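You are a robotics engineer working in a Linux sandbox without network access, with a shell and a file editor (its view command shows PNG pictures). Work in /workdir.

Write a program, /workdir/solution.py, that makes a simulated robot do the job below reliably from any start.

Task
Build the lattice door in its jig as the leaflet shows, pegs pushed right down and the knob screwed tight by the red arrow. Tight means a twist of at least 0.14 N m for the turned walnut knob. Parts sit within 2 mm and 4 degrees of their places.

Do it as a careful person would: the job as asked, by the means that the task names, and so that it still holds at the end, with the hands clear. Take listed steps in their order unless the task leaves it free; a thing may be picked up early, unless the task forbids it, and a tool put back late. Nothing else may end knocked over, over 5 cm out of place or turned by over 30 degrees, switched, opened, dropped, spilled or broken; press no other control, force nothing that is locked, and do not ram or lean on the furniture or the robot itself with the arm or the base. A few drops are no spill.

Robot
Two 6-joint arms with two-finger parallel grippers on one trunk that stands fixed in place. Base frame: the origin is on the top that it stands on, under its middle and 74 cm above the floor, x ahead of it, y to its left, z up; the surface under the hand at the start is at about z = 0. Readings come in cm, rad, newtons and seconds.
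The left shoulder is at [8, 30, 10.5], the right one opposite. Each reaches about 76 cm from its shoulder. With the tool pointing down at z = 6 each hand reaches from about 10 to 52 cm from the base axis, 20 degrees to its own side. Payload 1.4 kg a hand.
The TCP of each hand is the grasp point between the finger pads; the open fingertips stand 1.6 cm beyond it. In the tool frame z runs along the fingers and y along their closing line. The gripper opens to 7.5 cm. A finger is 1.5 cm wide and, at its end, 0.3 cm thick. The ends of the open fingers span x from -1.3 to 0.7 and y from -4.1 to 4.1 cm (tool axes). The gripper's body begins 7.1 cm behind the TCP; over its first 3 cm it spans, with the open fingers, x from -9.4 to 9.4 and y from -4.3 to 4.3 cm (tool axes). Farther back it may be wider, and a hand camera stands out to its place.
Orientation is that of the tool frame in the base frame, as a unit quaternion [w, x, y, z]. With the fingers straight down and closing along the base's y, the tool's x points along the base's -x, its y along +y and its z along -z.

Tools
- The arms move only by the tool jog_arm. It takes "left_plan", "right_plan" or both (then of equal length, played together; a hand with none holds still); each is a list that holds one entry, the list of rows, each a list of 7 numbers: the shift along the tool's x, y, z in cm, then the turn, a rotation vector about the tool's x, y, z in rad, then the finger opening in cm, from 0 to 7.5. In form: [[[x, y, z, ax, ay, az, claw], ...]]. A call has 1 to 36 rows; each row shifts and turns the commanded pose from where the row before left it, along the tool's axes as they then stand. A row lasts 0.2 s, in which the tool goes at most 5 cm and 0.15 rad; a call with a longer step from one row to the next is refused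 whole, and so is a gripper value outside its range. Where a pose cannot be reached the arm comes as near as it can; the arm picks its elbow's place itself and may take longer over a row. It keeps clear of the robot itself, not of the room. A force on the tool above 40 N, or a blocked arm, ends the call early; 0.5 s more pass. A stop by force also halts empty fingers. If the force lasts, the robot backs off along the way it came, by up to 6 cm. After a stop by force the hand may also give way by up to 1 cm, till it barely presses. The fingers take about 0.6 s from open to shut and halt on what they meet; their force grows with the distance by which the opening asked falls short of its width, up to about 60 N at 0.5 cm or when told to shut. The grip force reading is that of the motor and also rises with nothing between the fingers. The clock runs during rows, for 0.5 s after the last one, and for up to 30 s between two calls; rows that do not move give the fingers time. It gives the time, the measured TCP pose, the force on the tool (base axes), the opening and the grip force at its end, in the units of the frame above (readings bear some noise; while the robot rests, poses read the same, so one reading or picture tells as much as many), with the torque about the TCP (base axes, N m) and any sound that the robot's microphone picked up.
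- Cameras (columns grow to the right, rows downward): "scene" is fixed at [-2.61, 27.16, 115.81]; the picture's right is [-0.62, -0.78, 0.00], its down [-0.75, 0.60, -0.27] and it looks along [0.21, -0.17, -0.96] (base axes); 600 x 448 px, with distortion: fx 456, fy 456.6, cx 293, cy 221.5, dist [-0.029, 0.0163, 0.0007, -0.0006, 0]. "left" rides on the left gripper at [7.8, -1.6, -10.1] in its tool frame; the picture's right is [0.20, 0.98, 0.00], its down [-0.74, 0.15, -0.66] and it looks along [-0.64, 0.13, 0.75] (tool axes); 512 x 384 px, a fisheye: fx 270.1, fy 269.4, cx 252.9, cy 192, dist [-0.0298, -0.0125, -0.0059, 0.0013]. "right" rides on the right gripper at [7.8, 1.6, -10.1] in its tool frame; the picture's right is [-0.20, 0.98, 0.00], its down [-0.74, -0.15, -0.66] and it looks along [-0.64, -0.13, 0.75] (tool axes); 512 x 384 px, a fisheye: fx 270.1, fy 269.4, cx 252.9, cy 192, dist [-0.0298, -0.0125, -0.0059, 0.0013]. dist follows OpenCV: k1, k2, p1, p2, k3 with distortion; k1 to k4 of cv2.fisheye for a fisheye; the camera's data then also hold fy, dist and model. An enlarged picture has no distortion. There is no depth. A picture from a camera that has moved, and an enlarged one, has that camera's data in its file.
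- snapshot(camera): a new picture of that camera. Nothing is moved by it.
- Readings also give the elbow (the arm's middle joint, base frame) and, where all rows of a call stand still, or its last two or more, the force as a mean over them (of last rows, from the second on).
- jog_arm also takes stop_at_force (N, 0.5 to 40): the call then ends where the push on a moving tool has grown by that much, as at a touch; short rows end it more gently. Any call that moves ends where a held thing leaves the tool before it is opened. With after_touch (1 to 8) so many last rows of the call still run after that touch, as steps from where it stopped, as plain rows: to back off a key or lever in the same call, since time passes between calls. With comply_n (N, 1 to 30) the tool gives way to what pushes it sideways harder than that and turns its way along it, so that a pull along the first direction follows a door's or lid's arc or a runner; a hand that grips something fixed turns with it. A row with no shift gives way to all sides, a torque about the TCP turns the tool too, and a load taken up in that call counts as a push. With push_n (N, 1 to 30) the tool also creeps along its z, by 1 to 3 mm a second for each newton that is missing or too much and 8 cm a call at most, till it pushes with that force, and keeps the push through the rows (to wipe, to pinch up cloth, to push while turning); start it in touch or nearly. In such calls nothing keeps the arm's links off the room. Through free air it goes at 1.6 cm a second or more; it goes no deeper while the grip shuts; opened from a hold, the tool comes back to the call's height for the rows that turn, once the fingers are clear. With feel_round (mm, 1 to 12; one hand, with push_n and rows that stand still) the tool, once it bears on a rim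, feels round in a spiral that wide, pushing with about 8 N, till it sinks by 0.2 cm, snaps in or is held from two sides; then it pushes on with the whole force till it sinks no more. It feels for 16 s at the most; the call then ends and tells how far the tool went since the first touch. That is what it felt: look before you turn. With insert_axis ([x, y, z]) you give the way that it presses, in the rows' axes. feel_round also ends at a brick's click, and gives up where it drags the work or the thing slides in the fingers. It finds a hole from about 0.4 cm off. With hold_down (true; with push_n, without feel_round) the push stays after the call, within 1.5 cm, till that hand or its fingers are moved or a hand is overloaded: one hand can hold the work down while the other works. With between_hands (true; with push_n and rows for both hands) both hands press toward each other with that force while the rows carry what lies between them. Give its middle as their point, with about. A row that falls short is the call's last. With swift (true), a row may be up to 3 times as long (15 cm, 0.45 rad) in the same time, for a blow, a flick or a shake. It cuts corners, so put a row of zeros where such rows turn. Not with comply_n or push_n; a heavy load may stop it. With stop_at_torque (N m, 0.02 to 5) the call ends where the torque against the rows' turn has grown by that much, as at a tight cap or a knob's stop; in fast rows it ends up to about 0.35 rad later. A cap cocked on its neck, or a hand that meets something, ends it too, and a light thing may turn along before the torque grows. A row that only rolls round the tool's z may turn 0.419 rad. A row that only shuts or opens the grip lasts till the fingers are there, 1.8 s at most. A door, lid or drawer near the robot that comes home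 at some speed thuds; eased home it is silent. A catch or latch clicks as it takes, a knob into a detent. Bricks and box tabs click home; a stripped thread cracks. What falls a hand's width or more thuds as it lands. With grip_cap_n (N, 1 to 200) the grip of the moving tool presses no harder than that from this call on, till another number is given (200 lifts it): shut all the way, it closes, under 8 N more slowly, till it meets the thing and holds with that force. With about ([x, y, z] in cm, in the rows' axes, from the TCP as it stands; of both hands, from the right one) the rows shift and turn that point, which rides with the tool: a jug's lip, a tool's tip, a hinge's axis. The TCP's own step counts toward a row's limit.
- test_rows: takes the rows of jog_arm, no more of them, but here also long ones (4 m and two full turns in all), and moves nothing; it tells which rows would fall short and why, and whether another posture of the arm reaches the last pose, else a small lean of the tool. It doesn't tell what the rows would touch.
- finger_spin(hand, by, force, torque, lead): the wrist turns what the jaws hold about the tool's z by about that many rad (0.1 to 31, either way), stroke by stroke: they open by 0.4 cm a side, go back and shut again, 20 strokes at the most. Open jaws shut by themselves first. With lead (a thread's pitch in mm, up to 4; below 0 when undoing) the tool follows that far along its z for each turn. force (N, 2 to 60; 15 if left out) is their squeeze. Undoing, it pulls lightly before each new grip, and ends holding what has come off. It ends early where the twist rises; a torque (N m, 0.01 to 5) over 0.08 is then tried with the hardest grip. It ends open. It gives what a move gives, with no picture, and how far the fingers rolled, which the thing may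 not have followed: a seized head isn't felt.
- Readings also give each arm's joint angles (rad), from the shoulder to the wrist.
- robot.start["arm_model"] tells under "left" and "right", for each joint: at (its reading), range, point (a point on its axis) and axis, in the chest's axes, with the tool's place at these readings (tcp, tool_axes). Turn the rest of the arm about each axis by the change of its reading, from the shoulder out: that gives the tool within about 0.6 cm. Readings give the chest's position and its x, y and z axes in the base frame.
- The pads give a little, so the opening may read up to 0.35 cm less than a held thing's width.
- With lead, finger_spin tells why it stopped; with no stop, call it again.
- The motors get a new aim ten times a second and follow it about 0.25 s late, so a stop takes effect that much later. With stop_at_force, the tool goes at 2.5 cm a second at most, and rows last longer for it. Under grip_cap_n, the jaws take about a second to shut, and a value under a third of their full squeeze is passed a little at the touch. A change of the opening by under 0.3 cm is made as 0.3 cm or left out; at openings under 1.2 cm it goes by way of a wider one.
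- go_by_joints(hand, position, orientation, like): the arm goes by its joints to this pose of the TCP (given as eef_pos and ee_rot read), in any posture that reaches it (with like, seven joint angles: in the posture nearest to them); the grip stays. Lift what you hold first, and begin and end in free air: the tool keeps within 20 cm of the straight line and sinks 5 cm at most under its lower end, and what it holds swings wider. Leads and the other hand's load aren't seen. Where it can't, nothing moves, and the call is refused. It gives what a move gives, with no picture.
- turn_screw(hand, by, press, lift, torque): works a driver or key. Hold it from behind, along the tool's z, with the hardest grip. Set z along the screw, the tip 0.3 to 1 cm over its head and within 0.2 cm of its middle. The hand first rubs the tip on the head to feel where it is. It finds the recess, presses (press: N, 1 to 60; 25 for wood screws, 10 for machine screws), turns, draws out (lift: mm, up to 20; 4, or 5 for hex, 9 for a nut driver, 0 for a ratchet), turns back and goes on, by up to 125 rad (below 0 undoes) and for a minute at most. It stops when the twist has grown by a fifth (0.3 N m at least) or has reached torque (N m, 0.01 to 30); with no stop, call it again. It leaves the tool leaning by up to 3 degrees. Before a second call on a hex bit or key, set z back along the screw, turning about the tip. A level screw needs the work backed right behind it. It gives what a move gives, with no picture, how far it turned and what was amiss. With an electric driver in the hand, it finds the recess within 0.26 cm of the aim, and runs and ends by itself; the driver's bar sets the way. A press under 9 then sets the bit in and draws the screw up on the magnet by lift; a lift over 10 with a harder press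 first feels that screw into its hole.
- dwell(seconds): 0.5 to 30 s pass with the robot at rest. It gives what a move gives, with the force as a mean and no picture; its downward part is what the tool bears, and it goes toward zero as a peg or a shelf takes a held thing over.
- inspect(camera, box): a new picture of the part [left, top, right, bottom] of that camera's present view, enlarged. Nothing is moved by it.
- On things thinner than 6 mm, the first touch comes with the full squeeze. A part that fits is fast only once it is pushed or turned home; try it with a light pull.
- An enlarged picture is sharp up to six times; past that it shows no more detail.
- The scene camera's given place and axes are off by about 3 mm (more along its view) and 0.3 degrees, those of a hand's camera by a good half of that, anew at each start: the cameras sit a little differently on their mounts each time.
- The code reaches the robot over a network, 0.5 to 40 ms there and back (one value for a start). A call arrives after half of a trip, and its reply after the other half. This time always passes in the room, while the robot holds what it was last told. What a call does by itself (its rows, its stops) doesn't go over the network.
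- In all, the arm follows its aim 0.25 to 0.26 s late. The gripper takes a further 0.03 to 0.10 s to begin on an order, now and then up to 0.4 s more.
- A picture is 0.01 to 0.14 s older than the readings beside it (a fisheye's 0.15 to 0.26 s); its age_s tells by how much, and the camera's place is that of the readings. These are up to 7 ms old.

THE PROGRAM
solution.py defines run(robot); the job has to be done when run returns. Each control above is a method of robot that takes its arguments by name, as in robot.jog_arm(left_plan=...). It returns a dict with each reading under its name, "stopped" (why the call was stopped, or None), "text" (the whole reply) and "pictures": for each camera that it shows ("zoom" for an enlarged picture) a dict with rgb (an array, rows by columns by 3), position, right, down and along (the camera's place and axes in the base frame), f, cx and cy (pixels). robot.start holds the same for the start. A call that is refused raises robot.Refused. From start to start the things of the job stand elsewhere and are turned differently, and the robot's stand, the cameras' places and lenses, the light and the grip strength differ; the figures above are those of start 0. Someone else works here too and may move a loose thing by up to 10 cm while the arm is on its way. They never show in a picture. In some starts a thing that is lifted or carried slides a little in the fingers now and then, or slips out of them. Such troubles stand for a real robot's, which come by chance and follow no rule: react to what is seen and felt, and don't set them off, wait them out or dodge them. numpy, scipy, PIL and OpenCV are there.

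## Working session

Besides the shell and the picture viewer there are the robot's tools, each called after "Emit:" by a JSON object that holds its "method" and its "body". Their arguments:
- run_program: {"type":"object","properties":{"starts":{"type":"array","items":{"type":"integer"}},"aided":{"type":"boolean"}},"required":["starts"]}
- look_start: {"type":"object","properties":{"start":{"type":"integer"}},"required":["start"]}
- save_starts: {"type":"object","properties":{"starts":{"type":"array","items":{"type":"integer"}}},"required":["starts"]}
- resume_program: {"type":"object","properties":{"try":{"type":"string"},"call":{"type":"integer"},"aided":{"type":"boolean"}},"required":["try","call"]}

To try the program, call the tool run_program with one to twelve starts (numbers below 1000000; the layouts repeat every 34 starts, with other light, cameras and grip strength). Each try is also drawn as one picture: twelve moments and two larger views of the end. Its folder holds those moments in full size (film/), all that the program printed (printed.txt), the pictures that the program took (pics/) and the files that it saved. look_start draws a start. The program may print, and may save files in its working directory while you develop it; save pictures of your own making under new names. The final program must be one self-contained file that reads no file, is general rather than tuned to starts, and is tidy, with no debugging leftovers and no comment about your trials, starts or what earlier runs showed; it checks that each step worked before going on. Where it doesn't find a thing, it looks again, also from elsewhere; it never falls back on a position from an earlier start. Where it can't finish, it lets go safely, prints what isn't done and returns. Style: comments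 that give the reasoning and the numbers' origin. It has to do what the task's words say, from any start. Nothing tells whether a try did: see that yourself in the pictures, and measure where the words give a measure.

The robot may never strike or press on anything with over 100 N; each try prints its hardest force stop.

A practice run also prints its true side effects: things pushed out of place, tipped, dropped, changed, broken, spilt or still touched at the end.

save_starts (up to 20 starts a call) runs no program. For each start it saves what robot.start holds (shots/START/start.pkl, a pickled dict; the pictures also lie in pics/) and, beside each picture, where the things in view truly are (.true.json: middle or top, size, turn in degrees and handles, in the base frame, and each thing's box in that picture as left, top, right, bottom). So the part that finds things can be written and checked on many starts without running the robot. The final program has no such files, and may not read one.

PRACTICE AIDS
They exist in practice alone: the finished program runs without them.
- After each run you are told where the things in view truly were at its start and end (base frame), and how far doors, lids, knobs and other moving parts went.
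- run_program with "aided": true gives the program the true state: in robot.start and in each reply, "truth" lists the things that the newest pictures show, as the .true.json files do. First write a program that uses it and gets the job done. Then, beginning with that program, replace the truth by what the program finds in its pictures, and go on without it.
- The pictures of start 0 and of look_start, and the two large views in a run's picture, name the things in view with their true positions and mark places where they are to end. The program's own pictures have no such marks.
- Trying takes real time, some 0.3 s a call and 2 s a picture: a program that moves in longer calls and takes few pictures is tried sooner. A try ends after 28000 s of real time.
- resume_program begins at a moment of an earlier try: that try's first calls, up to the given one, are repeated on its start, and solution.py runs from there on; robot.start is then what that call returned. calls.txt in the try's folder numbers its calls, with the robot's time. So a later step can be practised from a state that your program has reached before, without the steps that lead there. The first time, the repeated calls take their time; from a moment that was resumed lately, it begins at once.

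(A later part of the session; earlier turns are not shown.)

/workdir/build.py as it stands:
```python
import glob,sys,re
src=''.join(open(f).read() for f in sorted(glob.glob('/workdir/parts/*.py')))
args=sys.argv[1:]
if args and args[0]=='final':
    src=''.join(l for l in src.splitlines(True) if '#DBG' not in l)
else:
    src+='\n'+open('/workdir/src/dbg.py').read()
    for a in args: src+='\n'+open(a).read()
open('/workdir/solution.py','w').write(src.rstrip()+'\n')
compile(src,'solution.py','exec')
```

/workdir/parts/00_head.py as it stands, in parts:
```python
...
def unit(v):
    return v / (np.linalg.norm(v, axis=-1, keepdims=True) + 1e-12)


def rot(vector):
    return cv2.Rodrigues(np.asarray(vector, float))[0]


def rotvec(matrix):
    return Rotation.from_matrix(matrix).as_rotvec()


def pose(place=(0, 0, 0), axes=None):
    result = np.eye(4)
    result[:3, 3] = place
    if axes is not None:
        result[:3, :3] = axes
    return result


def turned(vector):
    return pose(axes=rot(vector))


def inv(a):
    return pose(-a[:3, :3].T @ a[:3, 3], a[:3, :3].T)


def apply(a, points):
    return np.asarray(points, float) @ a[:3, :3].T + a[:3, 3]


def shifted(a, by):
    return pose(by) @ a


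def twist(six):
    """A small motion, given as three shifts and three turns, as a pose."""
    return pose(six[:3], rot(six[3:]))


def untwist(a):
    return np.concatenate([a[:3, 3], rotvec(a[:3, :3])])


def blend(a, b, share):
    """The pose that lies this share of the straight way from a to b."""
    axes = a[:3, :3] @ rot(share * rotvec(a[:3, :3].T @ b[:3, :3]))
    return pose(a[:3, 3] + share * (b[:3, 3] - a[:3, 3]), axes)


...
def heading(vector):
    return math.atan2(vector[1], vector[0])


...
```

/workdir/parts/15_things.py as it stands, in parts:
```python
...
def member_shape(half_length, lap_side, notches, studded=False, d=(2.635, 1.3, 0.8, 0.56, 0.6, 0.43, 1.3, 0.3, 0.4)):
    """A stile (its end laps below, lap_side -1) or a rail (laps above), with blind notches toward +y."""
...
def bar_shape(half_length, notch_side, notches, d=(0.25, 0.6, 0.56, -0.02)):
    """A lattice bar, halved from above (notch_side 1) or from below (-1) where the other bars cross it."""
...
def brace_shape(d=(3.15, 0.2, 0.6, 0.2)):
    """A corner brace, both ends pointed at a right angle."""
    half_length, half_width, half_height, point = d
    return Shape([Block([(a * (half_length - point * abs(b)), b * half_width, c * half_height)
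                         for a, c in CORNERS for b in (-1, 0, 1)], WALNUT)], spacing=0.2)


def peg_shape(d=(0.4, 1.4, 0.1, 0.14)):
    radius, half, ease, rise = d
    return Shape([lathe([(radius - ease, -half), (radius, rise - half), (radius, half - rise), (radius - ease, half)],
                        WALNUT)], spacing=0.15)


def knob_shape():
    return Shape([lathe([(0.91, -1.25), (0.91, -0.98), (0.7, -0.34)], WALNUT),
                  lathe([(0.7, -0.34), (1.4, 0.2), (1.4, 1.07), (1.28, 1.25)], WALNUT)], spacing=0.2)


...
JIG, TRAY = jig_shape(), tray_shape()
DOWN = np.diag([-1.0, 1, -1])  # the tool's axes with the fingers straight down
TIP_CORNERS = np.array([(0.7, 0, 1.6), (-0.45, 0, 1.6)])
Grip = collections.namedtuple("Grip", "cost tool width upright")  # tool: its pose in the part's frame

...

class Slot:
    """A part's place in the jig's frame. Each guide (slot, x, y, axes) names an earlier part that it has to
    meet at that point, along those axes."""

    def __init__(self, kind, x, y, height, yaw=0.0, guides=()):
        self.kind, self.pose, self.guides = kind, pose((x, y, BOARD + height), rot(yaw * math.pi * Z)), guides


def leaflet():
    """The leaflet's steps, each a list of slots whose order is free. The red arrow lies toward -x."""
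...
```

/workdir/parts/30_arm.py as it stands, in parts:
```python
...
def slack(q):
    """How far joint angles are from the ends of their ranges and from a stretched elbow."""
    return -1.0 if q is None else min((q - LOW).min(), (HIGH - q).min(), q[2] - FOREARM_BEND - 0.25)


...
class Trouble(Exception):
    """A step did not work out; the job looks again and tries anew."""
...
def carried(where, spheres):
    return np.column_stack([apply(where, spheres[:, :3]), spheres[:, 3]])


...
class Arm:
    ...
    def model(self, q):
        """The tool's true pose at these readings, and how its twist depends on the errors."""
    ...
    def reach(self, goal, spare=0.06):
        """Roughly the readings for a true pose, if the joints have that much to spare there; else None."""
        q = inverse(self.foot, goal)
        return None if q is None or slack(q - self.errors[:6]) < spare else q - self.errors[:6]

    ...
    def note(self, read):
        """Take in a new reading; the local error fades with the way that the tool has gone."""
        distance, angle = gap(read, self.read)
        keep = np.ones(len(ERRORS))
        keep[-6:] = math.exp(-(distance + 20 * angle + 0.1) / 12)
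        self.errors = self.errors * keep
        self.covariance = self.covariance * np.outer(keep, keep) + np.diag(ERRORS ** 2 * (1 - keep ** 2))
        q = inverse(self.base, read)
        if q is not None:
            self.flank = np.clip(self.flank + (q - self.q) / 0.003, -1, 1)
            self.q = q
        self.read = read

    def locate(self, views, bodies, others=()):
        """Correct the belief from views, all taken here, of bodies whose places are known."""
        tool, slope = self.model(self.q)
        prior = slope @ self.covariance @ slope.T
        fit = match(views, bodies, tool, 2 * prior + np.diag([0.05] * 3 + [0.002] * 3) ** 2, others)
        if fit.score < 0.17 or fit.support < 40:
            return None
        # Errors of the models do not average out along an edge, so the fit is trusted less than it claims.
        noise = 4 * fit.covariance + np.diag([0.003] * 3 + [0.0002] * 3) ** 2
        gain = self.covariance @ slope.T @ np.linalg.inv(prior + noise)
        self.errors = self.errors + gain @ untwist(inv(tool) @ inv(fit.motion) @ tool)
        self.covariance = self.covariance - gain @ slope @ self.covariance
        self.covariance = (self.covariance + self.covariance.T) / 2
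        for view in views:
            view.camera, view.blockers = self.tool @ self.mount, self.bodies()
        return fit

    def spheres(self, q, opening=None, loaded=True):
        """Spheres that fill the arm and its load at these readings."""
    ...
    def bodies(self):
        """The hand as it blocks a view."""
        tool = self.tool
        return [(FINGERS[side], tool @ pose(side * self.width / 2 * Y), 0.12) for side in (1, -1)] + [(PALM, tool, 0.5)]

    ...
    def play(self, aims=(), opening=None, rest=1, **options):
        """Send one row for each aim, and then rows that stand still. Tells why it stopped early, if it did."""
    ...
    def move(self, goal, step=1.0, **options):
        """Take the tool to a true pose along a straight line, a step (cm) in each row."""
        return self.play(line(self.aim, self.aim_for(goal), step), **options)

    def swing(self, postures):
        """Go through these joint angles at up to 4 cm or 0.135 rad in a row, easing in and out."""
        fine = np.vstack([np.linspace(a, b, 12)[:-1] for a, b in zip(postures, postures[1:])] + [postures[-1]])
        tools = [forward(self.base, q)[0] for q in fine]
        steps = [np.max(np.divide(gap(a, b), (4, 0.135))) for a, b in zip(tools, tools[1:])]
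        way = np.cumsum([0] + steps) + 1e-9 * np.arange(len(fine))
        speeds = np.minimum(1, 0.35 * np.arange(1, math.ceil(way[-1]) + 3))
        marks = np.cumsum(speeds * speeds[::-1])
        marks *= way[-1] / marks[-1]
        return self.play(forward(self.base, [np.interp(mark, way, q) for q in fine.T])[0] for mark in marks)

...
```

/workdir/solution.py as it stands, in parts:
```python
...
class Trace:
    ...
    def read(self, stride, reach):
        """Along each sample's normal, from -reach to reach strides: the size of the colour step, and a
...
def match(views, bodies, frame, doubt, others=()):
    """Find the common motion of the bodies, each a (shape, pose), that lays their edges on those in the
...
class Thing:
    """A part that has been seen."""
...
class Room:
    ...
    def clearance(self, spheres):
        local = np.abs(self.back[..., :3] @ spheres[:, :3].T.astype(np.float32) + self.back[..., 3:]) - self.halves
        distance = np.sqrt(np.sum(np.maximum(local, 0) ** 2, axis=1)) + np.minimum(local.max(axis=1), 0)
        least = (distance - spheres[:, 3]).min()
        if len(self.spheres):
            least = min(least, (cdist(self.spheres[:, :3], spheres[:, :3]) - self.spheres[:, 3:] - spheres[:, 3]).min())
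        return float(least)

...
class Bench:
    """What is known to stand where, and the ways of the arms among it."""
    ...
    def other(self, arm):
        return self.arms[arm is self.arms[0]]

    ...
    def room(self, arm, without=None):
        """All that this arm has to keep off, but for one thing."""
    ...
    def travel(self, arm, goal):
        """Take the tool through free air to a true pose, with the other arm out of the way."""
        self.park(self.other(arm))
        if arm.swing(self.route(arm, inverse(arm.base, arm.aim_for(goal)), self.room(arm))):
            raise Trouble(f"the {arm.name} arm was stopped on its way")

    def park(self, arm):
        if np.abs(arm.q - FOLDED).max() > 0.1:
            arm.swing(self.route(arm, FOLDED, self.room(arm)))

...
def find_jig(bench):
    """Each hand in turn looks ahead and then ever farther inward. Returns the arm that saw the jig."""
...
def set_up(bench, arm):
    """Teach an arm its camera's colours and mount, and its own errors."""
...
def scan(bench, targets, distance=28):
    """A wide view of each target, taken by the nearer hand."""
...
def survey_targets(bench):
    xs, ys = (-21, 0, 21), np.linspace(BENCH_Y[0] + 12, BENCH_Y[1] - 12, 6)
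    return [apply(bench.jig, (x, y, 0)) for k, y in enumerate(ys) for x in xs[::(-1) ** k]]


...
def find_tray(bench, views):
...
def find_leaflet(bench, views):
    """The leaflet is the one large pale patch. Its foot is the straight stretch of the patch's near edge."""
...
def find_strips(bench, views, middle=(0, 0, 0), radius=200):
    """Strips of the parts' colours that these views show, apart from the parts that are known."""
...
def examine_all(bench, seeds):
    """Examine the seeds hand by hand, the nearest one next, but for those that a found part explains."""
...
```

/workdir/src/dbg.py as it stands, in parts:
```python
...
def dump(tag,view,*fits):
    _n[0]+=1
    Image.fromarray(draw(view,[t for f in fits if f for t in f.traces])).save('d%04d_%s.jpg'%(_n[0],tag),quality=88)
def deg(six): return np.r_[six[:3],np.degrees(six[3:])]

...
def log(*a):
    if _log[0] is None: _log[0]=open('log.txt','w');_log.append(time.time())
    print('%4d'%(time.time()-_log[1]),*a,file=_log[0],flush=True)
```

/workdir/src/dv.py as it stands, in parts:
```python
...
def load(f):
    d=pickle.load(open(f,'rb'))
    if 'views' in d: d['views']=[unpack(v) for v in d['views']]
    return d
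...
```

Emit:
{"method": "run_program", "body": {"starts": [0], "aided": true}}

```text
start 0: the program ran to its end; ended at 88 s after 140 calls; force stops 0; side effects: none; picture: runs/015_start0/film.png
truly, at the start (base frame, cm): studded cherry stile middle [29.1, 36.9, 1.2], turned 4.0 degrees; cherry door rail middle [26.5, 51.0, 0.8], turned -175.0 degrees; plain cherry stile middle [36.3, 42.4, 0.8], turned -180.0 degrees; cherry door rail middle [26.8, 62.9, 0.8], turned -19.0 degrees; long lattice bar middle [49.7, 3.9, 0.6], turned -101.0 degrees; long lattice bar middle [33.5, -5.5, 1.5], turned 0.0 degrees; short lattice bar middle [33.5, -8.5, 1.5], turned 0.0 degrees; short lattice bar middle [14.1, -26.5, 0.6], turned 97.0 degrees; short lattice bar middle [33.5, -14.5, 1.5], turned 0.0 degrees; pointed walnut brace middle [45.6, -33.4, 0.6], turned -42.0 degrees; walnut peg middle [27.8, -22.0, 2.3], turned 179.0 degrees; pointed walnut brace middle [60.0, -17.2, 0.6], turned -79.0 degrees; walnut peg middle [27.7, -37.5, 1.4], turned -71.0 degrees; pointed walnut brace middle [46.6, -17.0, 0.2], turned 117.0 degrees; walnut peg middle [39.1, -26.5, 2.3], turned -90.0 degrees; pointed walnut brace middle [20.6, -34.0, 0.6], turned -42.0 degrees
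truly, at the end (base frame, cm): studded cherry stile middle [29.1, 36.9, 1.2], turned 4.0 degrees; cherry door rail middle [26.5, 51.0, 0.8], turned -175.0 degrees; plain cherry stile middle [36.3, 42.4, 0.8], turned -180.0 degrees; cherry door rail middle [26.8, 62.9, 0.8], turned -19.0 degrees; long lattice bar middle [49.7, 3.9, 0.6], turned -101.0 degrees; long lattice bar middle [33.5, -5.5, 1.5], turned 0.0 degrees; short lattice bar middle [33.5, -8.5, 1.5], turned 0.0 degrees; short lattice bar middle [14.1, -26.5, 0.6], turned 97.0 degrees; short lattice bar middle [33.5, -14.5, 1.5], turned 0.0 degrees; pointed walnut brace middle [45.6, -33.4, 0.6], turned -42.0 degrees; pointed walnut brace middle [60.0, -17.2, 0.6], turned -79.0 degrees; walnut peg middle [27.7, -37.5, 1.4], turned -71.0 degrees; pointed walnut brace middle [46.6, -17.0, 0.2], turned 117.0 degrees; walnut peg middle [39.1, -26.5, 2.3], turned -90.0 degrees; pointed walnut brace middle [20.6, -34.0, 0.6], turned -42.0 degrees; walnut peg middle [41.3, -20.5, 2.3], turned -1.0 degrees
```

```bash
cd /workdir; cat > src/t16.py <<'E'
import sys;sys.path.insert(0,'/workdir');from solution import *
np.set_printoptions(precision=2,suppress=True,linewidth=200)
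d=pickle.load(open(sys.argv[1]+'/e7.pkl','rb'));A=d['A'];a=A[0]
base=np.array([6,-30,10.5])
def e(T,T0): return (T[:3,3]-T0[:3,3])*10
for b in A:
    print(b['tag'][:2],'aim',e(b['aim'],a['aim'])[:1],'read-aim',e(b['read'],b['aim']),'cam-aim',e(b['cam'],b['aim']),'true-aim',e(b['true'],a['true'])-e(b['aim'],a['aim']),'true-model',e(b['true'],b['model']),np.degrees(rotvec(b['true'][:3,:3]@a['true'][:3,:3].T)))
print(np.sqrt(np.diag(a['cov']))*10,a['score'])
E
python3 src/t16.py runs/015_start0
```

```text
ra aim [0.] read-aim [0.72 0.82 1.92] cam-aim [0.87 1.04 1.88] true-aim [0. 0. 0.] true-model [ 0.92 -0.45  0.04] [0. 0. 0.]
st aim [0.] read-aim [0.72 0.82 1.92] cam-aim [0.86 1.03 1.77] true-aim [-0.75  0.24 -0.1 ] true-model [ 0.19 -0.22  0.01] [-0.29 -1.12  0.08]
dw aim [0.] read-aim [0.72 0.82 1.92] cam-aim [0.86 1.03 1.77] true-aim [-0.04 -0.   -0.14] true-model [ 0.91 -0.47 -0.07] [-0.02 -0.   -0.02]
ra aim [0.28] read-aim [0.44 0.54 1.92] cam-aim [0.48 0.84 1.77] true-aim [-0.42 -0.2   0.04] true-model [ 0.89 -0.52  0.04] [-0.05 -0.06  0.  ]
ra aim [0.57] read-aim [0.06 0.26 1.12] cam-aim [0.28 0.61 1.22] true-aim [-0.67 -0.78 -0.25] true-model [ 0.71 -1.09 -0.07] [ 0.17 -0.05  0.01]
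ra aim [0.85] read-aim [-0.12  0.08  1.22] cam-aim [-0.07  0.37  1.36] true-aim [-0.85 -0.92 -0.95] true-model [ 0.89 -1.   -1.07] [-0.01  0.07  0.  ]
ra aim [1.13] read-aim [-0.41 -0.21  1.22] cam-aim [-0.35  0.09  1.36] true-aim [-1.1  -0.94 -0.93] true-model [ 0.92 -0.76 -1.11] [-0.26  0.12 -0.02]
ra aim [1.41] read-aim [0.11 0.41 0.52] cam-aim [0.31 0.35 0.38] true-aim [-1.38 -1.21 -0.91] true-model [ 0.08 -1.22 -0.17] [-0.04  0.02  0.02]
st aim [1.41] read-aim [0.11 0.51 0.62] cam-aim [0.35 0.39 0.51] true-aim [-0.88 -0.57 -1.61] true-model [ 0.58 -0.58 -1.19] [-0.05  0.07 -0.02]
dw aim [1.41] read-aim [0.21 0.51 0.62] cam-aim [0.35 0.39 0.52] true-aim [-0.9  -0.58 -1.6 ] true-model [ 0.57 -0.62 -1.28] [-0.02  0.04 -0.01]
ra aim [1.7] read-aim [-0.07  0.23  0.62] cam-aim [0.06 0.21 0.52] true-aim [-1.24 -0.77 -1.55] true-model [ 0.49 -0.65 -1.2 ] [-0.09 -0.03 -0.  ]
ra aim [1.98] read-aim [-0.36 -0.06  0.62] cam-aim [-0.22 -0.07  0.52] true-aim [-1.56 -1.04 -1.57] true-model [ 0.47 -0.65 -1.26] [-0.11 -0.06  0.01]
ra aim [2.26] read-aim [-0.24  0.46  0.62] cam-aim [-0.18  0.73  0.76] true-aim [-1.28 -0.55 -1.35] true-model [ 0.52 -1.1  -1.08] [-0.09 -0.06 -0.02]
ra aim [2.55] read-aim [-0.42  0.18  0.62] cam-aim [-0.45  0.46  0.77] true-aim [-1.54 -0.63 -1.2 ] true-model [ 0.54 -0.9  -1.05] [-0.19 -0.04 -0.  ]
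ra aim [2.83] read-aim [-0.7  -0.1   0.62] cam-aim [-0.73  0.18  0.77] true-aim [-2.46 -0.73 -1.29] true-model [-0.09 -0.74 -1.18] [-0.4  -1.06  0.09]
st aim [2.83] read-aim [-0.7  -0.1   0.62] cam-aim [-0.73  0.18  0.77] true-aim [-1.72 -0.91 -1.47] true-model [ 0.65 -0.93 -1.4 ] [-0.23  0.04 -0.01]
dw aim [2.83] read-aim [-0.7  -0.1   0.62] cam-aim [-0.73  0.18  0.77] true-aim [-1.78 -0.89 -1.36] true-model [ 0.59 -0.93 -1.33] [-0.22 -0.01 -0.  ]
ra aim [2.55] read-aim [-0.42  0.18  0.62] cam-aim [-0.44  0.46  0.77] true-aim [-1.55 -0.64 -1.35] true-model [ 0.55 -0.97 -1.36] [-0.17 -0.08  0.  ]
ra aim [2.26] read-aim [-0.14  0.46  0.62] cam-aim [-0.16  0.75  0.77] true-aim [-1.24 -0.47 -1.42] true-model [ 0.57 -1.1  -1.46] [-0.06 -0.05  0.02]
ra aim [1.98] read-aim [ 0.54 -0.96 -1.28] cam-aim [ 0.51 -0.9  -1.23] true-aim [-1.39 -0.7  -3.29] true-model [ 0.07  0.32 -1.6 ] [-0.38  0.14 -0.03]
ra aim [1.7] read-aim [-0.27  0.13 -0.98] cam-aim [ 0.05  0.19 -1.11] true-aim [-1.3  -0.63 -3.27] true-model [ 0.48 -0.67 -1.93] [-0.35  0.04 -0.03]
ra aim [1.41] read-aim [ 0.01  0.41 -0.98] cam-aim [ 0.32  0.46 -1.12] true-aim [-0.97 -0.38 -3.27] true-model [ 0.53 -0.71 -1.93] [-0.3   0.12  0.03]
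st aim [1.41] read-aim [ 0.01  0.41 -0.98] cam-aim [ 0.32  0.46 -1.13] true-aim [-1.13 -0.38 -3.27] true-model [ 0.38 -0.72 -1.95] [-0.3  -0.14  0.01]
dw aim [1.41] read-aim [ 0.01  0.41 -0.98] cam-aim [ 0.32  0.46 -1.13] true-aim [-0.97 -0.22 -3.22] true-model [ 0.53 -0.58 -1.92] [-0.46  0.15  0.01]
ra aim [1.13] read-aim [-0.41 -0.01 -2.48] cam-aim [-0.22 -0.03 -2.45] true-aim [-1.36 -1.01 -4.68] true-model [ 0.69 -0.93 -2.37] [-0.49  0.31  0.02]
ra aim [0.85] read-aim [-0.22  0.18 -2.38] cam-aim [ 0.04  0.23 -2.37] true-aim [-1.06 -0.77 -4.7 ] true-model [ 0.72 -0.99 -2.47] [-0.46  0.35  0.04]
ra aim [0.57] read-aim [ 0.06  0.56 -2.48] cam-aim [ 0.33  0.51 -2.47] true-aim [-0.78 -0.64 -4.74] true-model [ 0.73 -1.14 -2.42] [-0.32  0.31  0.05]
ra aim [0.28] read-aim [ 0.34  0.84 -2.48] cam-aim [ 0.61  0.8  -2.47] true-aim [-0.48 -0.13 -4.61] true-model [ 0.76 -0.93 -2.32] [-0.54  0.36  0.03]
ra aim [0.] read-aim [ 0.12  0.12 -2.58] cam-aim [ 0.15  0.16 -2.43] true-aim [-0.88 -0.85 -4.65] true-model [ 0.85 -1.03 -2.44] [-0.55  0.44  0.05]
st aim [0.] read-aim [ 0.02  0.12 -2.58] cam-aim [ 0.15  0.16 -2.43] true-aim [-0.94 -0.93 -4.7 ] true-model [ 0.8  -1.13 -2.5 ] [-0.46  0.37  0.04]
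dw aim [0.] read-aim [ 0.02  0.12 -2.48] cam-aim [ 0.05  0.16 -2.43] true-aim [-0.97 -0.91 -4.54] true-model [ 0.86 -1.11 -2.37] [-0.44  0.39  0.05]
ra aim [-0.28] read-aim [ 0.21  0.21 -2.68] cam-aim [ 0.31  0.21 -2.56] true-aim [-0.82 -0.83 -4.74] true-model [ 0.77 -1.1  -2.46] [-0.47  0.36  0.05]
ra aim [-0.57] read-aim [ 0.49  0.49 -2.68] cam-aim [ 0.59  0.48 -2.56] true-aim [-0.52 -0.44 -4.7 ] true-model [ 0.78 -0.99 -2.44] [-0.6   0.42  0.05]
ra aim [-0.85] read-aim [ 0.07 -0.43 -2.78] cam-aim [ 0.21 -0.45 -2.71] true-aim [-1.06 -1.53 -4.86] true-model [ 0.7  -1.2  -2.46] [-0.35  0.4   0.09]
ra aim [-1.13] read-aim [ 0.36 -0.14 -2.78] cam-aim [ 0.48 -0.18 -2.72] true-aim [-0.72 -1.14 -4.79] true-model [ 0.76 -1.08 -2.38] [-0.46  0.49  0.06]
ra aim [-1.41] read-aim [ 0.54 -0.06 -2.78] cam-aim [ 0.71 -0.03 -2.67] true-aim [-0.61 -1.   -4.63] true-model [ 0.65 -1.1  -2.31] [-0.42  0.43  0.07]
st aim [-1.41] read-aim [ 0.54 -0.06 -2.78] cam-aim [ 0.71 -0.13 -2.67] true-aim [-0.46 -1.14 -5.  ] true-model [ 0.81 -1.16 -2.7 ] [-0.33  0.54  0.08]
dw aim [-1.41] read-aim [ 0.54 -0.06 -2.78] cam-aim [ 0.71 -0.13 -2.67] true-aim [-0.54 -1.24 -4.75] true-model [ 0.72 -1.26 -2.47] [-0.17  0.51  0.12]
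ra aim [-1.7] read-aim [ 0.82  0.22 -2.78] cam-aim [ 1.    0.15 -2.67] true-aim [-0.26 -0.79 -4.73] true-model [ 0.73 -1.1  -2.46] [-0.36  0.51  0.08]
ra aim [-1.98] read-aim [ 0.4  -0.6  -2.38] cam-aim [ 0.39 -0.65 -2.55] true-aim [-0.64 -1.77 -4.78] true-model [ 0.99 -1.31 -2.64] [-0.21  0.57  0.13]
ra aim [-2.26] read-aim [ 0.69 -0.31 -2.38] cam-aim [ 0.67 -0.37 -2.55] true-aim [-0.47 -1.41 -4.56] true-model [ 0.87 -1.24 -2.44] [-0.29  0.5   0.1 ]
ra aim [-2.55] read-aim [ 0.87 -0.33 -2.28] cam-aim [ 0.84 -0.31 -2.57] true-aim [-0.3  -1.31 -4.58] true-model [ 0.89 -1.21 -2.45] [-0.38  0.54  0.09]
ra aim [-2.83] read-aim [ 0.65 -0.15 -2.28] cam-aim [ 0.51 -0.11 -2.31] true-aim [-0.35 -1.08 -4.52] true-model [ 1.17 -1.2  -2.67] [-0.46  0.64  0.02]
st aim [-2.83] read-aim [ 0.55 -0.15 -2.48] cam-aim [ 0.38 -0.15 -2.53] true-aim [-0.27 -1.33 -4.93] true-model [ 1.37 -1.42 -2.86] [-0.22  0.67  0.08]
dw aim [-2.83] read-aim [ 0.45 -0.15 -2.48] cam-aim [ 0.38 -0.15 -2.53] true-aim [-0.83 -1.1  -4.89] true-model [ 0.83 -1.21 -2.83] [-0.51 -0.21  0.05]
ra aim [-2.55] read-aim [ 0.17 -0.43 -2.48] cam-aim [ 0.09 -0.43 -2.43] true-aim [-0.59 -1.65 -4.88] true-model [ 1.34 -1.5  -2.95] [-0.18  0.7   0.08]
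ra aim [-2.26] read-aim [ 0.29 -1.11 -2.58] cam-aim [ 0.06 -0.95 -2.61] true-aim [-1.   -1.81 -4.71] true-model [ 1.   -1.17 -2.43] [-0.3   0.61  0.05]
ra aim [-1.98] read-aim [-0.2  -1.1  -2.38] cam-aim [-0.27 -1.04 -2.44] true-aim [-1.29 -2.05 -4.74] true-model [ 1.01 -1.34 -2.77] [-0.34  0.56  0.06]
ra aim [-1.7] read-aim [-0.48 -1.38 -2.38] cam-aim [-0.55 -1.32 -2.44] true-aim [-2.09 -2.16 -4.96] true-model [ 0.49 -1.18 -3.01] [-0.55 -0.5   0.1 ]
ra aim [-1.41] read-aim [ 0.04 -0.36 -0.68] cam-aim [ 0.3  -0.44 -0.79] true-aim [-1.04 -1.32 -2.58] true-model [ 0.59 -1.33 -2.17] [-0.1   0.36  0.05]
st aim [-1.41] read-aim [ 0.04 -0.36 -0.68] cam-aim [ 0.31 -0.43 -0.69] true-aim [-0.97 -1.26 -2.65] true-model [ 0.65 -1.28 -2.36] [-0.16  0.4   0.04]
dw aim [-1.41] read-aim [ 0.14 -0.36 -0.68] cam-aim [ 0.32 -0.32 -0.68] true-aim [-1.03 -1.16 -2.58] true-model [ 0.58 -1.28 -2.23] [-0.24  0.35  0.02]
ra aim [-1.13] read-aim [-0.14 -0.64 -0.68] cam-aim [ 0.03 -0.6  -0.68] true-aim [-1.23 -1.68 -2.62] true-model [ 0.66 -1.51 -2.28] [0.02 0.42 0.04]
ra aim [-0.85] read-aim [-0.03 -0.43  0.02] cam-aim [ 0.11 -0.14  0.09] true-aim [-1.15 -1.27 -2.07] true-model [ 0.66 -1.52 -2.25] [0.06 0.19 0.04]
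ra aim [-0.57] read-aim [-0.31 -0.71  0.12] cam-aim [-0.17 -0.42  0.1 ] true-aim [-1.45 -1.47 -2.02] true-model [ 0.63 -1.45 -2.23] [-0.    0.17  0.02]
ra aim [-0.28] read-aim [-0.59 -0.99  0.12] cam-aim [-0.45 -0.7   0.1 ] true-aim [-1.68 -1.86 -1.94] true-model [ 0.68 -1.56 -2.17] [0.13 0.26 0.03]
ra aim [0.] read-aim [-0.38 -0.18  0.12] cam-aim [-0.12 -0.15  0.01] true-aim [-1.46 -1.15 -1.87] true-model [ 0.63 -1.28 -1.99] [ 0.03  0.09 -0.  ]
st aim [0.] read-aim [-0.38 -0.18  0.12] cam-aim [-0.12 -0.14  0.02] true-aim [-1.37 -1.   -1.91] true-model [ 0.72 -1.14 -2.05] [-0.12  0.18 -0.02]
dw aim [0.] read-aim [-0.38 -0.18  0.12] cam-aim [-0.12 -0.14  0.02] true-aim [-1.38 -1.25 -1.89] true-model [ 0.7  -1.4  -2.05] [0.17 0.14 0.02]
[0.11 0.13 0.11 0.03 0.02 0.01] 0.32332875107586706
```

```bash
cd /workdir; cat src/dv.py; python3 - <<'E'
import json,glob
f=sorted(glob.glob('shots/0/**/*scene*.true.json',recursive=True))[0];print(f)
d=json.load(open(f));print(json.dumps(d[:2] if isinstance(d,list) else d)[:900])
for s in range(34):
    f=sorted(glob.glob(f'shots/{s}/**/*scene*.true.json',recursive=True))[0];d=json.load(open(f))
    d=d if isinstance(d,list) else d['things']
    out=[]
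    for t in d:
        n=t['name'];z=t['middle'][2]
        if ('stile' in n or 'rail' in n) and abs(z-(1.2 if 'stud' in n else .8))>.05: out.append((n[:7],t['middle'],t.get('turn')))
    print(s,out)
E
```

```text
# dev helpers
import glob, pickle, json, time, sys, os
from PIL import Image
def _load_parts(upto=99):
    for f in sorted(glob.glob('/workdir/parts/*.py')):
        if int(os.path.basename(f)[:2])<=upto: exec(compile(open(f).read(),f,'exec'),globals())
_load_parts(globals().get('UPTO',99))
exec(open('/workdir/src/dbg.py').read())
def dump(*a): pass
def campose(p):
    M=np.array([p['right'],p['down'],p['along']]).T; u,s,v=np.linalg.svd(M); return pose(p['position'],u@v)
def loadpic(f):
    c=json.load(open(f[:-4]+'.json'));c={k:(np.array(v) if isinstance(v,list) else v) for k,v in c.items()}
    c['rgb']=np.array(Image.open(f).convert('RGB'));return c
def grid(ims,cols,out='/workdir/tmp/a.png',scale=1):
    if scale!=1: ims=[cv2.resize(i,None,fx=scale,fy=scale,interpolation=cv2.INTER_AREA) for i in ims]
    h=max(i.shape[0] for i in ims);w=max(i.shape[1] for i in ims);rows=(len(ims)+cols-1)//cols
    o=np.zeros((h*rows,w*cols,3),np.uint8)
    for j,i in enumerate(ims): o[j//cols*h:j//cols*h+i.shape[0],j%cols*w:j%cols*w+i.shape[1]]=i
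    Image.fromarray(o).save(out)
def load(f):
    d=pickle.load(open(f,'rb'))
    if 'views' in d: d['views']=[unpack(v) for v in d['views']]
    return d
from scipy.spatial import cKDTree
def refine(fn,d,groups,sd,iters=4,verbose=True,doubt=(.1,.1,.1,.005,.005,.005)):
    """fn(d)-> list of shapes; groups: list of dict(views,bodies=[(shape index,pose)],frame,others). Poses are updated in place."""
    d=np.array(d,float);d0=d.copy();sd=np.broadcast_to(sd,d.shape).astype(float);n=len(d)
    for it in range(iters):
        S=fn(d);dP=[np.zeros((len(s.rows),3,n)) for s in S]
        for k in range(n):
            if sd[k]==0: continue
            e=d.copy();e[k]+=2e-4
            for s,t,o in zip(S,fn(e),dP):
                dist,i=cKDTree(t.rows[:,:3]).query(s.rows[:,:3]);v=(t.rows[i,:3]-s.rows[:,:3])/2e-4
                v[dist>2e-3]=0;o[:,:,k]=v
        A=np.diag(1/np.maximum(sd,1e-6)**2);b=A@(d0-d);sc=[];rs=[]
        for g in groups:
            f=match(g['views'],[(S[i],T) for i,T in g['bodies']],g['frame'],g.get('doubt',doubt),g.get('others',()))
            g['fit']=f
            if not f.traces: continue
            g['bodies']=[(i,f.motion@T) for i,T in g['bodies']];sc.append(f.score)
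            Js,ws,ms=[],[],[]
            F=f.motion@g['frame'];g['frame']=F
            for t in f.traces:
                D=np.zeros((len(t.row),n))
                for j,(i,T) in enumerate(g['bodies']):
                    m=t.body==j;push=t.slide[m,:3]@F[:3,:3].T@T[:3,:3]
                    D[m]=np.einsum('ij,ijk->ik',push,dP[i][t.row[m]])
                Js.append(np.hstack([t.slide,D]));ws.append(t.weight*np.maximum(t.agreed,.5*t.response.max(1)/(1+t.miss**2)));ms.append(t.miss)
            J=np.vstack(Js);w=np.concatenate(ws)/.16;m=np.concatenate(ms);rs.append(np.sqrt(np.sum(w*m*m)/np.sum(w)))
            H=J.T@(w[:,None]*J);gr=J.T@(w*m);H[:6,:6]+=np.diag(1/np.square(g.get('doubt',doubt)))*.1
            K=H[6:,:6]@np.linalg.inv(H[:6,:6]);A+=H[6:,6:]-K@H[:6,6:];b+=gr[6:]-K@gr[:6]
        d=d+np.linalg.solve(A,b)
        if verbose: print(it,'score %.3f rms %.2f'%(np.mean(sc),np.mean(rs)),d)
    print('sd',np.sqrt(np.diag(np.linalg.inv(A))))
    return d
def log(*a): print(*a)
shots/0/pics/000_scene.true.json
{"time_s": 0.0, "things": [{"name": "studded cherry stile", "centre": [29.1, 36.9, 1.2], "size": [24.7, 2.6, 2.4], "yaw": 4.0, "tilt": 0, "foot_top_z": [0.0, 2.4], "box": [150, 236, 221, 312]}, {"name": "cherry door rail", "centre": [26.5, 51.0, 0.8], "size": [19.7, 2.6, 1.6], "yaw": -175.0, "tilt": 0, "foot_top_z": [0.0, 1.6], "box": [114, 283, 173, 350]}, {"name": "plain cherry stile", "centre": [36.3, 42.4, 0.8], "size": [24.7, 2.6, 1.6], "yaw": -180.0, "tilt": 0, "foot_top_z": [0.0, 1.6], "box": [120, 224, 183, 305]}, {"name": "cherry door rail", "centre": [26.8, 62.9, 0.8], "size": [19.7, 2.6, 1.6], "yaw": -19.0, "tilt": 0, "foot_top_z": [0.0, 1.6], "box": [87, 306, 118, 389]}, {"name": "long lattice bar", "centre": [49.7, 3.9, 0.6], "size": [20.6, 0.5,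 1.2], "yaw": -101.0, "tilt": 0, "foot_top_z": [0.0, 1.2], "box": [205, 123, 273, 158]}, {"name": "long lattice bar", "centre": [33.Traceback (most recent call last):
  File "<stdin>", line 9, in <module>
KeyError: 'middle'
```

```bash
cd /workdir; python3 - <<'E'
import json,glob,numpy as np
from scipy.spatial.distance import cdist
for s in range(34):
    T={}
    for f in sorted(glob.glob(f'shots/{s}/**/*.true.json',recursive=True)):
        for t in json.load(open(f))['things']: T[tuple(t['centre'])]=t
    d=list(T.values());out=[]
    P=[np.array(t['centre'][:2])+np.outer(np.linspace(-.5,.5,30)*max(t['size'][:2]),[np.cos(np.radians(t['yaw'])),np.sin(np.radians(t['yaw']))]) for t in d]
    for i,t in enumerate(d):
        if t['tilt']>1 and t['tilt']<80: out.append('%s t%d'%(t['name'].replace(' lattice','').replace('cherry ','').replace('pointed walnut ',''),t['tilt']))
        for j in range(i):
            g=cdist(P[i],P[j]).min()-min(t['size'][:2])/2-min(d[j]['size'][:2])/2
            if g<0.6: out.append('[%s/%s %.1f]'%(t['name'].split()[-1],d[j]['name'].split()[-1],g))
    print(s,len(d),' '.join(out))
E
```

```text
0 16 
1 16 short bar t4
2 16 brace t10
3 16 
4 16 brace t12
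5 16 
6 16 
7 16 short bar t6 short bar t4 brace t11
8 16 
9 16 
10 16 
11 16 
12 16 
13 16 
14 16 
15 16 short bar t26 short bar t7
16 16 short bar t4
17 16 brace t10
18 16 
19 16 long bar t4
20 16 brace t10 brace t10
21 16 brace t17
22 16 
23 16 
24 16 short bar t4 brace t9
25 16 
26 16 brace t20
27 16 
28 16 short bar t5 short bar t4
29 16 
30 16 
31 16 
32 16 
33 16 long bar t6
```

```bash
cd /workdir; python3 - <<'E'
p='parts/15_things.py';s=open(p).read()
a=s.index('Grip = collections');b=s.index('class Slot:')
s=s[:a]+'''Grip = collections.namedtuple("Grip", "cost tool width")  # tool: its pose in the part's frame


def fingers_at(lean, x, floor, flip=0):
    """The tool pointing down but for a lean, its lowest tip corner at the floor and its pads' middle over x."""
    axes = rot(flip * math.pi * Z) @ DOWN @ rot(lean * Y)
    corners, pad = TIP_CORNERS @ axes.T, axes @ (0, 0, 1.1)
    return pose((x - pad[0], -pad[1], floor - corners[:, 2].min()), axes)


class Kind:
    """A kind of part: its shape, the poses in which it looks the same (twins), and the ways to hold it, each
    of which stands for its twins too. A long part lies along its x and a round one along its z; +z is up in
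    the door."""

    def __init__(self, name, shape, half, turns=1, reversible=False):
        self.name, self.shape, self.half = name, shape, np.array(half)
        self.material, self.round = shape.blocks[0].material, turns > 2
        self.twins = np.array([turned(2 * math.pi * k / turns * Z) @ turned(end * math.pi * X)
                               for k in range(turns) for end in range(1 + reversible)])
        faces = range(2 if reversible else 4)
        # The ways in which it can lie along a heading.
        if self.round:
            self.rests = [turned(face * math.pi / 2 * Y) for face in faces]
        else:
            self.rests = [turned(end * math.pi * Z) @ turned(face * math.pi / 2 * X)
                          for end in range(3 - turns) for face in faces]
        grips = self.round_grips() if self.round else self.long_grips(faces, range(3 - turns))
        self.grips = sorted(grips, key=lambda grip: grip.cost)
        r = self.half.min()
        self.spheres = np.array([(*place, r) for place in itertools.product(
            *(np.linspace(r - h, h - r, math.ceil((h - r) / max(r, 0.4) / 0.7) + 1) for h in self.half))])

    def long_grips(self, faces, flips):
        """Across any face, anywhere short of the ends; the tips stay 0.2 cm above the underside if they can."""
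        spots = np.linspace(-0.7, 0.7, 13 if self.half[0] > 5 else 7) * self.half[0]
        for face, flip, x, lean in itertools.product(faces, flips, spots, np.arange(-0.6, 0.81, 0.2)):
            width, height = self.half[1:][::-1 if face % 2 else 1]
            floor = max(0.2 - height, height - 1.05) if height > 0.3 else 0.03 - height
            # The camera sees only what lies ahead of the fingers, so it is better to have a little more there.
            cost = 3 * abs(lean) + 3 * abs(x / self.half[0] + 0.1 * (2 * flip - 1))
            yield Grip(cost, turned(face * math.pi / 2 * X) @ fingers_at(lean, x, floor, flip), 2 * width)

    def round_grips(self):
        """By the upper end: from above, and from the side for a part that lies."""
        radius, height = self.half[1:]
        for lean in np.arange(-0.6, 0.81, 0.2):
            yield Grip(3 * abs(lean), fingers_at(lean, 0, height - 1.05), 2 * radius)
        for flip, lean in itertools.product((0, 1), np.arange(-0.6, 0.91, 0.15)):
            tool = fingers_at(lean, 0.55 - height, max(0.03 - radius, -0.8), flip)
            yield Grip(1 + 3 * abs(lean), turned(math.pi / 2 * Y) @ tool, 2 * radius)


STUDDED = Kind("studded stile", member_shape(12.35, -1, (-5, 0, 5), True), (12.35, 1.3, 0.8))
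PLAIN = Kind("plain stile", member_shape(12.35, -1, (-5, 0, 5)), (12.35, 1.3, 0.8))
RAIL = Kind("rail", member_shape(9.85, 1, (-2.5, 2.5)), (9.85, 1.3, 0.8))
LONG = Kind("long bar", bar_shape(10.3, 1, (-5, 0, 5)), (10.3, 0.25, 0.6), 2)
SHORT = Kind("short bar", bar_shape(7.8, -1, (-2.5, 2.5)), (7.8, 0.25, 0.6), 2)
BRACE = Kind("brace", brace_shape(), (3.15, 0.2, 0.6), 2, True)
PEG = Kind("peg", peg_shape(), (0.4, 0.4, 1.4), 24, True)
KNOB = Kind("knob", knob_shape(), (1.4, 1.4, 1.25), 24)
KINDS = [STUDDED, PLAIN, RAIL, LONG, SHORT, BRACE, PEG, KNOB]


'''+s[b:]
s=s.rstrip()+'\n\n\nSTEPS = leaflet()\n\n'
open(p,'w').write(s)

p='parts/10_shapes.py';s=open(p).read()
p='parts/00_head.py';s=open(p).read()
s=s.replace('''def blend(a, b, share):''','''def spread(frame, deviations):
    """The covariance of a twist that has these standard deviations in a frame, as seen outside that frame."""
    axes = frame[:3, :3]
    carry = np.block([[axes, np.cross(frame[:3, 3], axes.T).T], [0 * axes, axes]]) * deviations
    return carry @ carry.T


def blend(a, b, share):''')
open(p,'w').write(s)

p='parts/30_arm.py';s=open(p).read()
s=s.replace("math.exp(-(distance + 20 * angle + 0.1) / 12)","math.exp(-(distance + 20 * angle) / 12)")
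s=s.replace('''    def locate(self, views, bodies, others=()):
        """Correct the belief from views, all taken here, of bodies whose places are known."""
        tool, slope = self.model(self.q)
        prior = slope @ self.covariance @ slope.T
''','''    def locate(self, views, bodies, others=(), unsure=0):
        """Correct the belief from views, all taken here, of bodies whose places are known, or known but for
        the covariance unsure (in the tool's frame). The fit's motion is what is left for the bodies."""
        tool, slope = self.model(self.q)
        prior = slope @ self.covariance @ slope.T + unsure
''')
s=s.replace('''        for view in views:
            view.camera, view.blockers = self.tool @ self.mount, self.bodies()
        return fit
''','''        fit.motion = self.tool @ inv(tool) @ fit.motion
        for view in views:
            view.camera, view.blockers = self.tool @ self.mount, self.bodies()
        return fit
''')
s=s.replace('''    def swing(self, postures):''','''    def settle(self, goal, within=0.1, tries=4):
        """The soft joints leave the tool up to a centimetre off: move the aim by what is missing."""
        for _ in range(tries):
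            miss = untwist(inv(self.tool) @ goal)
            if np.abs(miss * [1, 1, 1, 8, 8, 8]).max() < within or self.play([self.aim @ twist(0.8 * miss)]):
                break

    def follow(self, goal, step=1.0, **options):
        """Go on to a true pose nearby, keeping the sag by which the aim now lies above the tool."""
        sag = (self.aim[2, 3] - self.read[2, 3]) * Z
        return self.move(shifted(goal, sag), step, **options)

    def swing(self, postures):''')
open(p,'w').write(s)
E
cat > parts/60_handling.py <<'E'
# ------------------------------------------------------------------------------- taking and putting down

HOVER = 4.0  # height over a grip from which a hand takes its last look and comes down
SPARES = (2.0, 1.0)  # by how much the fingers open wider than a part: amply, or else narrowly


def stance(arm, room, kind, where, grip, spare):
    """The tool's pose in which this arm has that grip on a part at this pose, with room to open; or None."""
    tools, options = where @ kind.twins @ grip.tool, []
    for tool in tools[tools[:, 2, 2] < -0.58]:
        q = arm.reach(tool, 0.12)
        if q is not None and arm.reach(shifted(tool, HOVER * Z)) is not None:
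            options.append((0.2 * abs(q[5]) - min(slack(q), 0.5), tool, q))
    for _, tool, q in sorted(options, key=lambda option: option[0]):
        if all(room.clearance(arm.spheres(q, grip.width + share * spare, False)) > -0.05 for share in (1.3, 0.6, 0)):
            return tool
    return None


def axis_frame(kind, where):
    """A level frame at a part's middle, with its x along the part."""
    axis = where[:3, 2] if kind.round else where[:3, 0]
    return pose(where[:3, 3], rot(heading(axis) * Z))


def outline_points(kind, where, beyond):
    return apply(where, np.array(list(itertools.product((-1, 1), repeat=3))) * (kind.half + beyond))


def close_ups(bench, arm, kind, where):
    """A view of the part as far as it lies ahead of the fingers, and for a long part a nearer one too."""
    points = carried(inv(arm.tool) @ where, kind.spheres)[:, :3]
    views = []
    for far in (30, 5)[:1 + (kind.half[0] > 5)]:
        ahead = points[(points[:, 0] > min(-2.5, points[:, 0].max() - 3)) & (points[:, 0] < max(far, points[:, 0].min() + 4))]
        views.append(bench.view(arm, np.vstack([apply(arm.tool, ahead + 2 * way) for way in (X, Y, -X, -Y)])))
    return views


def sight(bench, arm, thing, doubt):
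    """Fit a loose part anew. It still rests on the same ground, so it tells the hand's height too."""
    views = close_ups(bench, arm, thing.kind, thing.pose)
    slanted = 0.03 < np.abs(thing.pose[2, :3]).min() or np.abs(thing.pose[2, :3]).max() < 0.9995
    loose = [0.12, 0.1, 0.03] if slanted else [0.02, 0.003, 0.003]
    frame = inv(arm.tool) @ axis_frame(thing.kind, thing.pose)
    unsure = spread(frame, [doubt, doubt, *loose, doubt / max(thing.kind.half[0], 2)])
    before = arm.tool  #DBG
    fit = arm.locate(views, [(thing.kind.shape, thing.pose)], bench.bodies(-0.05), unsure)
    dump("sight", views[0], fit)  #DBG
    if fit is None:
        raise Trouble(f"the {thing.kind.name} is not where it was")
    log("  sight %.2f %d" % (fit.score, fit.support), deg(untwist(inv(thing.pose) @ fit.motion @ thing.pose)), "arm", (arm.tool - before)[:3, 3])  #DBG
    thing.pose = fit.motion @ thing.pose


def squared(kind, hold):
    """A hold as the shut pads leave it: the part midway between them, and square to them."""
    axes = hold[:3, :3]
    if kind.round:
        now, then = axes[:, 2], unit(axes[:, 2] * [1, 0, 1])
    else:
        now = axes[:, np.abs(axes[1]).argmax()]
        then = np.sign(now[1]) * Y
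    square = pose(1.1 * Z, rot(np.cross(now, then))) @ pose(-1.1 * Z) @ hold
    return shifted(square, -square[1, 3] * Y)


def measure_hold(bench, arm, views=None, doubt=1.0):
    """Fit the held part. It may have slid or tipped between the pads, but hardly in any other way."""
    kind, tool = arm.load, arm.tool
    views = views or close_ups(bench, arm, kind, tool @ arm.hold)
    fit = match(views, [(kind.shape, tool @ arm.hold)], tool @ pose(1.1 * Z),
                np.multiply([0.15, 0.04, 0.12, 0.012, 0.04, 0.012], doubt))
    for view in views: dump("hold", view, fit)  #DBG
    hold = inv(tool) @ fit.motion @ tool @ arm.hold
    log("  hold %.2f %d" % (fit.score, fit.support), deg(untwist(pose(-1.1 * Z) @ hold @ inv(arm.hold) @ pose(1.1 * Z))), "sd", fit.covariance is not None and deg(np.sqrt(np.diag(fit.covariance))))  #DBG
    if fit.score < 0.15:
        return False
    arm.hold = hold
    return True


def take(bench, arm, thing, grip, spare):
    """Pick a loose part up, and learn how it sits in the fingers."""
    kind = thing.kind
    tool = stance(arm, bench.room(arm, thing), kind, thing.pose, grip, spare)
    arm.opening = grip.width + spare
    bench.travel(arm, shifted(tool, HOVER * Z))
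    grasp = inv(thing.pose) @ tool
    sight(bench, arm, thing, 0.4)
    arm.follow(shifted(thing.pose @ grasp, 1.6 * Z))
    sight(bench, arm, thing, 0.1)
    arm.follow(shifted(thing.pose @ grasp, 0.25 * Z), 0.6)
    arm.settle(thing.pose @ grasp)
    log("  grasp miss", deg(untwist(inv(thing.pose @ grasp) @ arm.tool)), "sag", (arm.aim - arm.read)[:3, 3], arm.reply[arm.name + "_wrist_force"])  #DBG
    hold = squared(kind, inv(arm.tool) @ thing.pose)
    arm.play(opening=0, rest=2)
    log("  width", arm.width, grip.width, arm.reply[arm.name + "_finger_force"])  #DBG
    bench.loose.remove(thing)
    arm.load, arm.hold = kind, hold
    arm.move(shifted(arm.tool, (HOVER + 0.5) * Z))
    measure_hold(bench, arm)


def let_go(arm, spare=1.0):
    """Open the fingers and draw them out upward. Returns the part as it was left."""
    thing = Thing(arm.load, arm.tool @ arm.hold)
    arm.play(opening=arm.width + spare + 0.1, rest=2)
    arm.load = arm.hold = None
    arm.move(shifted(arm.tool, (HOVER + 0.5) * Z))
    return thing


E
cat >> src/dbg.py <<'E'

class Counted:
    def __init__(s,robot,n=0): s.r=robot;s.n=n;s.start=robot.start;s.Refused=robot.Refused
    def __getattr__(s,k):
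        f=getattr(s.r,k)
        def g(**a):
            s.n+=1;return f(**a)
        return g
def _ids(robot):
    o={'robot':robot,'Bench':Bench,'Arm':Arm,'Thing':Thing,'Palette':Palette}
    for i,k in enumerate(KINDS): o['k%d'%i]=k
    for i,k in enumerate(s for st in STEPS for s in st): o['s%d'%i]=k
    return o
def checkpoint(bench,tag):
    robot=bench.arms[0].robot;ids={id(v):k for k,v in _ids(robot).items()}
    class P(pickle.Pickler):
        def persistent_id(s,o): return ids.get(id(o))
    for a in bench.arms: a.reply={k:v for k,v in a.reply.items() if k!='pictures'}
    with open('cp_%d.pkl'%robot.n,'wb') as f: P(f).dump(bench)
    log('CHECKPOINT',robot.n,tag)
def restore(robot,path):
    ids=_ids(robot)
    class U(pickle.Unpickler):
        def persistent_load(s,k): return ids[k]
    if robot is not None: robot.n=int(path.split('_')[-1][:-4])
    return U(open(path,'rb')).load()
def face(t):
    up=t.pose[2,:3];k=np.abs(up).argmax();return ('+' if up[k]>0 else '-')+'xyz'[k]
def inventory(bench):
    log([sum(t.kind is k for t in bench.loose) for k in KINDS],' '.join('%s%s(%.0f,%.0f,%.1f)'%(t.kind.name[:3],face(t),*t.place) for t in bench.loose))
E
cat > src/e8.py <<'E'
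def run(robot):
    robot=Counted(robot)
    bench=Bench(robot)
    first=find_jig(bench)
    for arm in (first,bench.other(first)): set_up(bench,arm)
    views=scan(bench,survey_targets(bench))
    find_tray(bench,views);find_leaflet(bench,views)
    seeds=list(find_strips(bench,views));log(len(seeds),'seeds')
    examine_all(bench,seeds)
    inventory(bench)
    for arm in bench.arms: bench.park(arm)
    checkpoint(bench,'surveyed')
    # touch the panel
    for arm in bench.arms:
        spot=apply(bench.jig,(-3,5*arm.side,1.59))
        tool=pose(spot+1.6*Z,rot(-0.6*arm.side*Z)@DOWN)
        if arm.reach(tool) is None: continue
        arm.opening=0
        bench.travel(arm,shifted(tool,3*Z))
        for h in (3,0.8):
            arm.follow(shifted(tool,h*Z))
            b=arm.tool;f=arm.locate([bench.view(arm)],bench.bodies(0)[:1] and [(JIG,bench.jig)]);log('loc',f and f.score,(arm.tool-b)[:3,3])
        for h in np.r_[np.arange(0.6,-1.3,-0.2),np.arange(-1,0.7,0.4)]:
            arm.move(shifted(tool,h*Z))
            log('%.1f'%h,(arm.tool-tool)[:3,3],deg(untwist(inv(tool)@arm.tool))[3:],arm.reply[arm.name+'_wrist_force'])
        arm.move(shifted(tool,5*Z));arm.opening=7.5
    for kind in (STUDDED,LONG,BRACE,PEG,KNOB):
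        for thing in [t for t in bench.loose if t.kind is kind]:
            arm=min(bench.arms,key=lambda a:np.linalg.norm(a.foot-thing.place));bench.park(bench.other(arm));room=bench.room(arm,thing)
            grip=next((g for g in kind.grips if stance(arm,room,kind,thing.pose,g,2.0) is not None),None)
            if grip is None: continue
            log(kind.name,arm.name,thing.place,grip.cost)
            take(bench,arm,thing,grip,2.0)
            measure_hold(bench,arm)
            arm.follow(shifted(thing.pose,-0.15*Z)@inv(arm.hold),0.6)
            log('put',deg(untwist(inv(thing.pose)@arm.tool@arm.hold)))
            t=let_go(arm);t.pose=thing.pose;bench.loose.append(t);sight(bench,arm,t,0.2)
            break
E
python3 build.py src/e8.py && python3 -c "
import time;t=time.time()
import solution;print(time.time()-t,[len(k.grips) for k in solution.KINDS])"
```

```text
1.2123215198516846 [832, 832, 832, 416, 416, 112, 30, 30]
```

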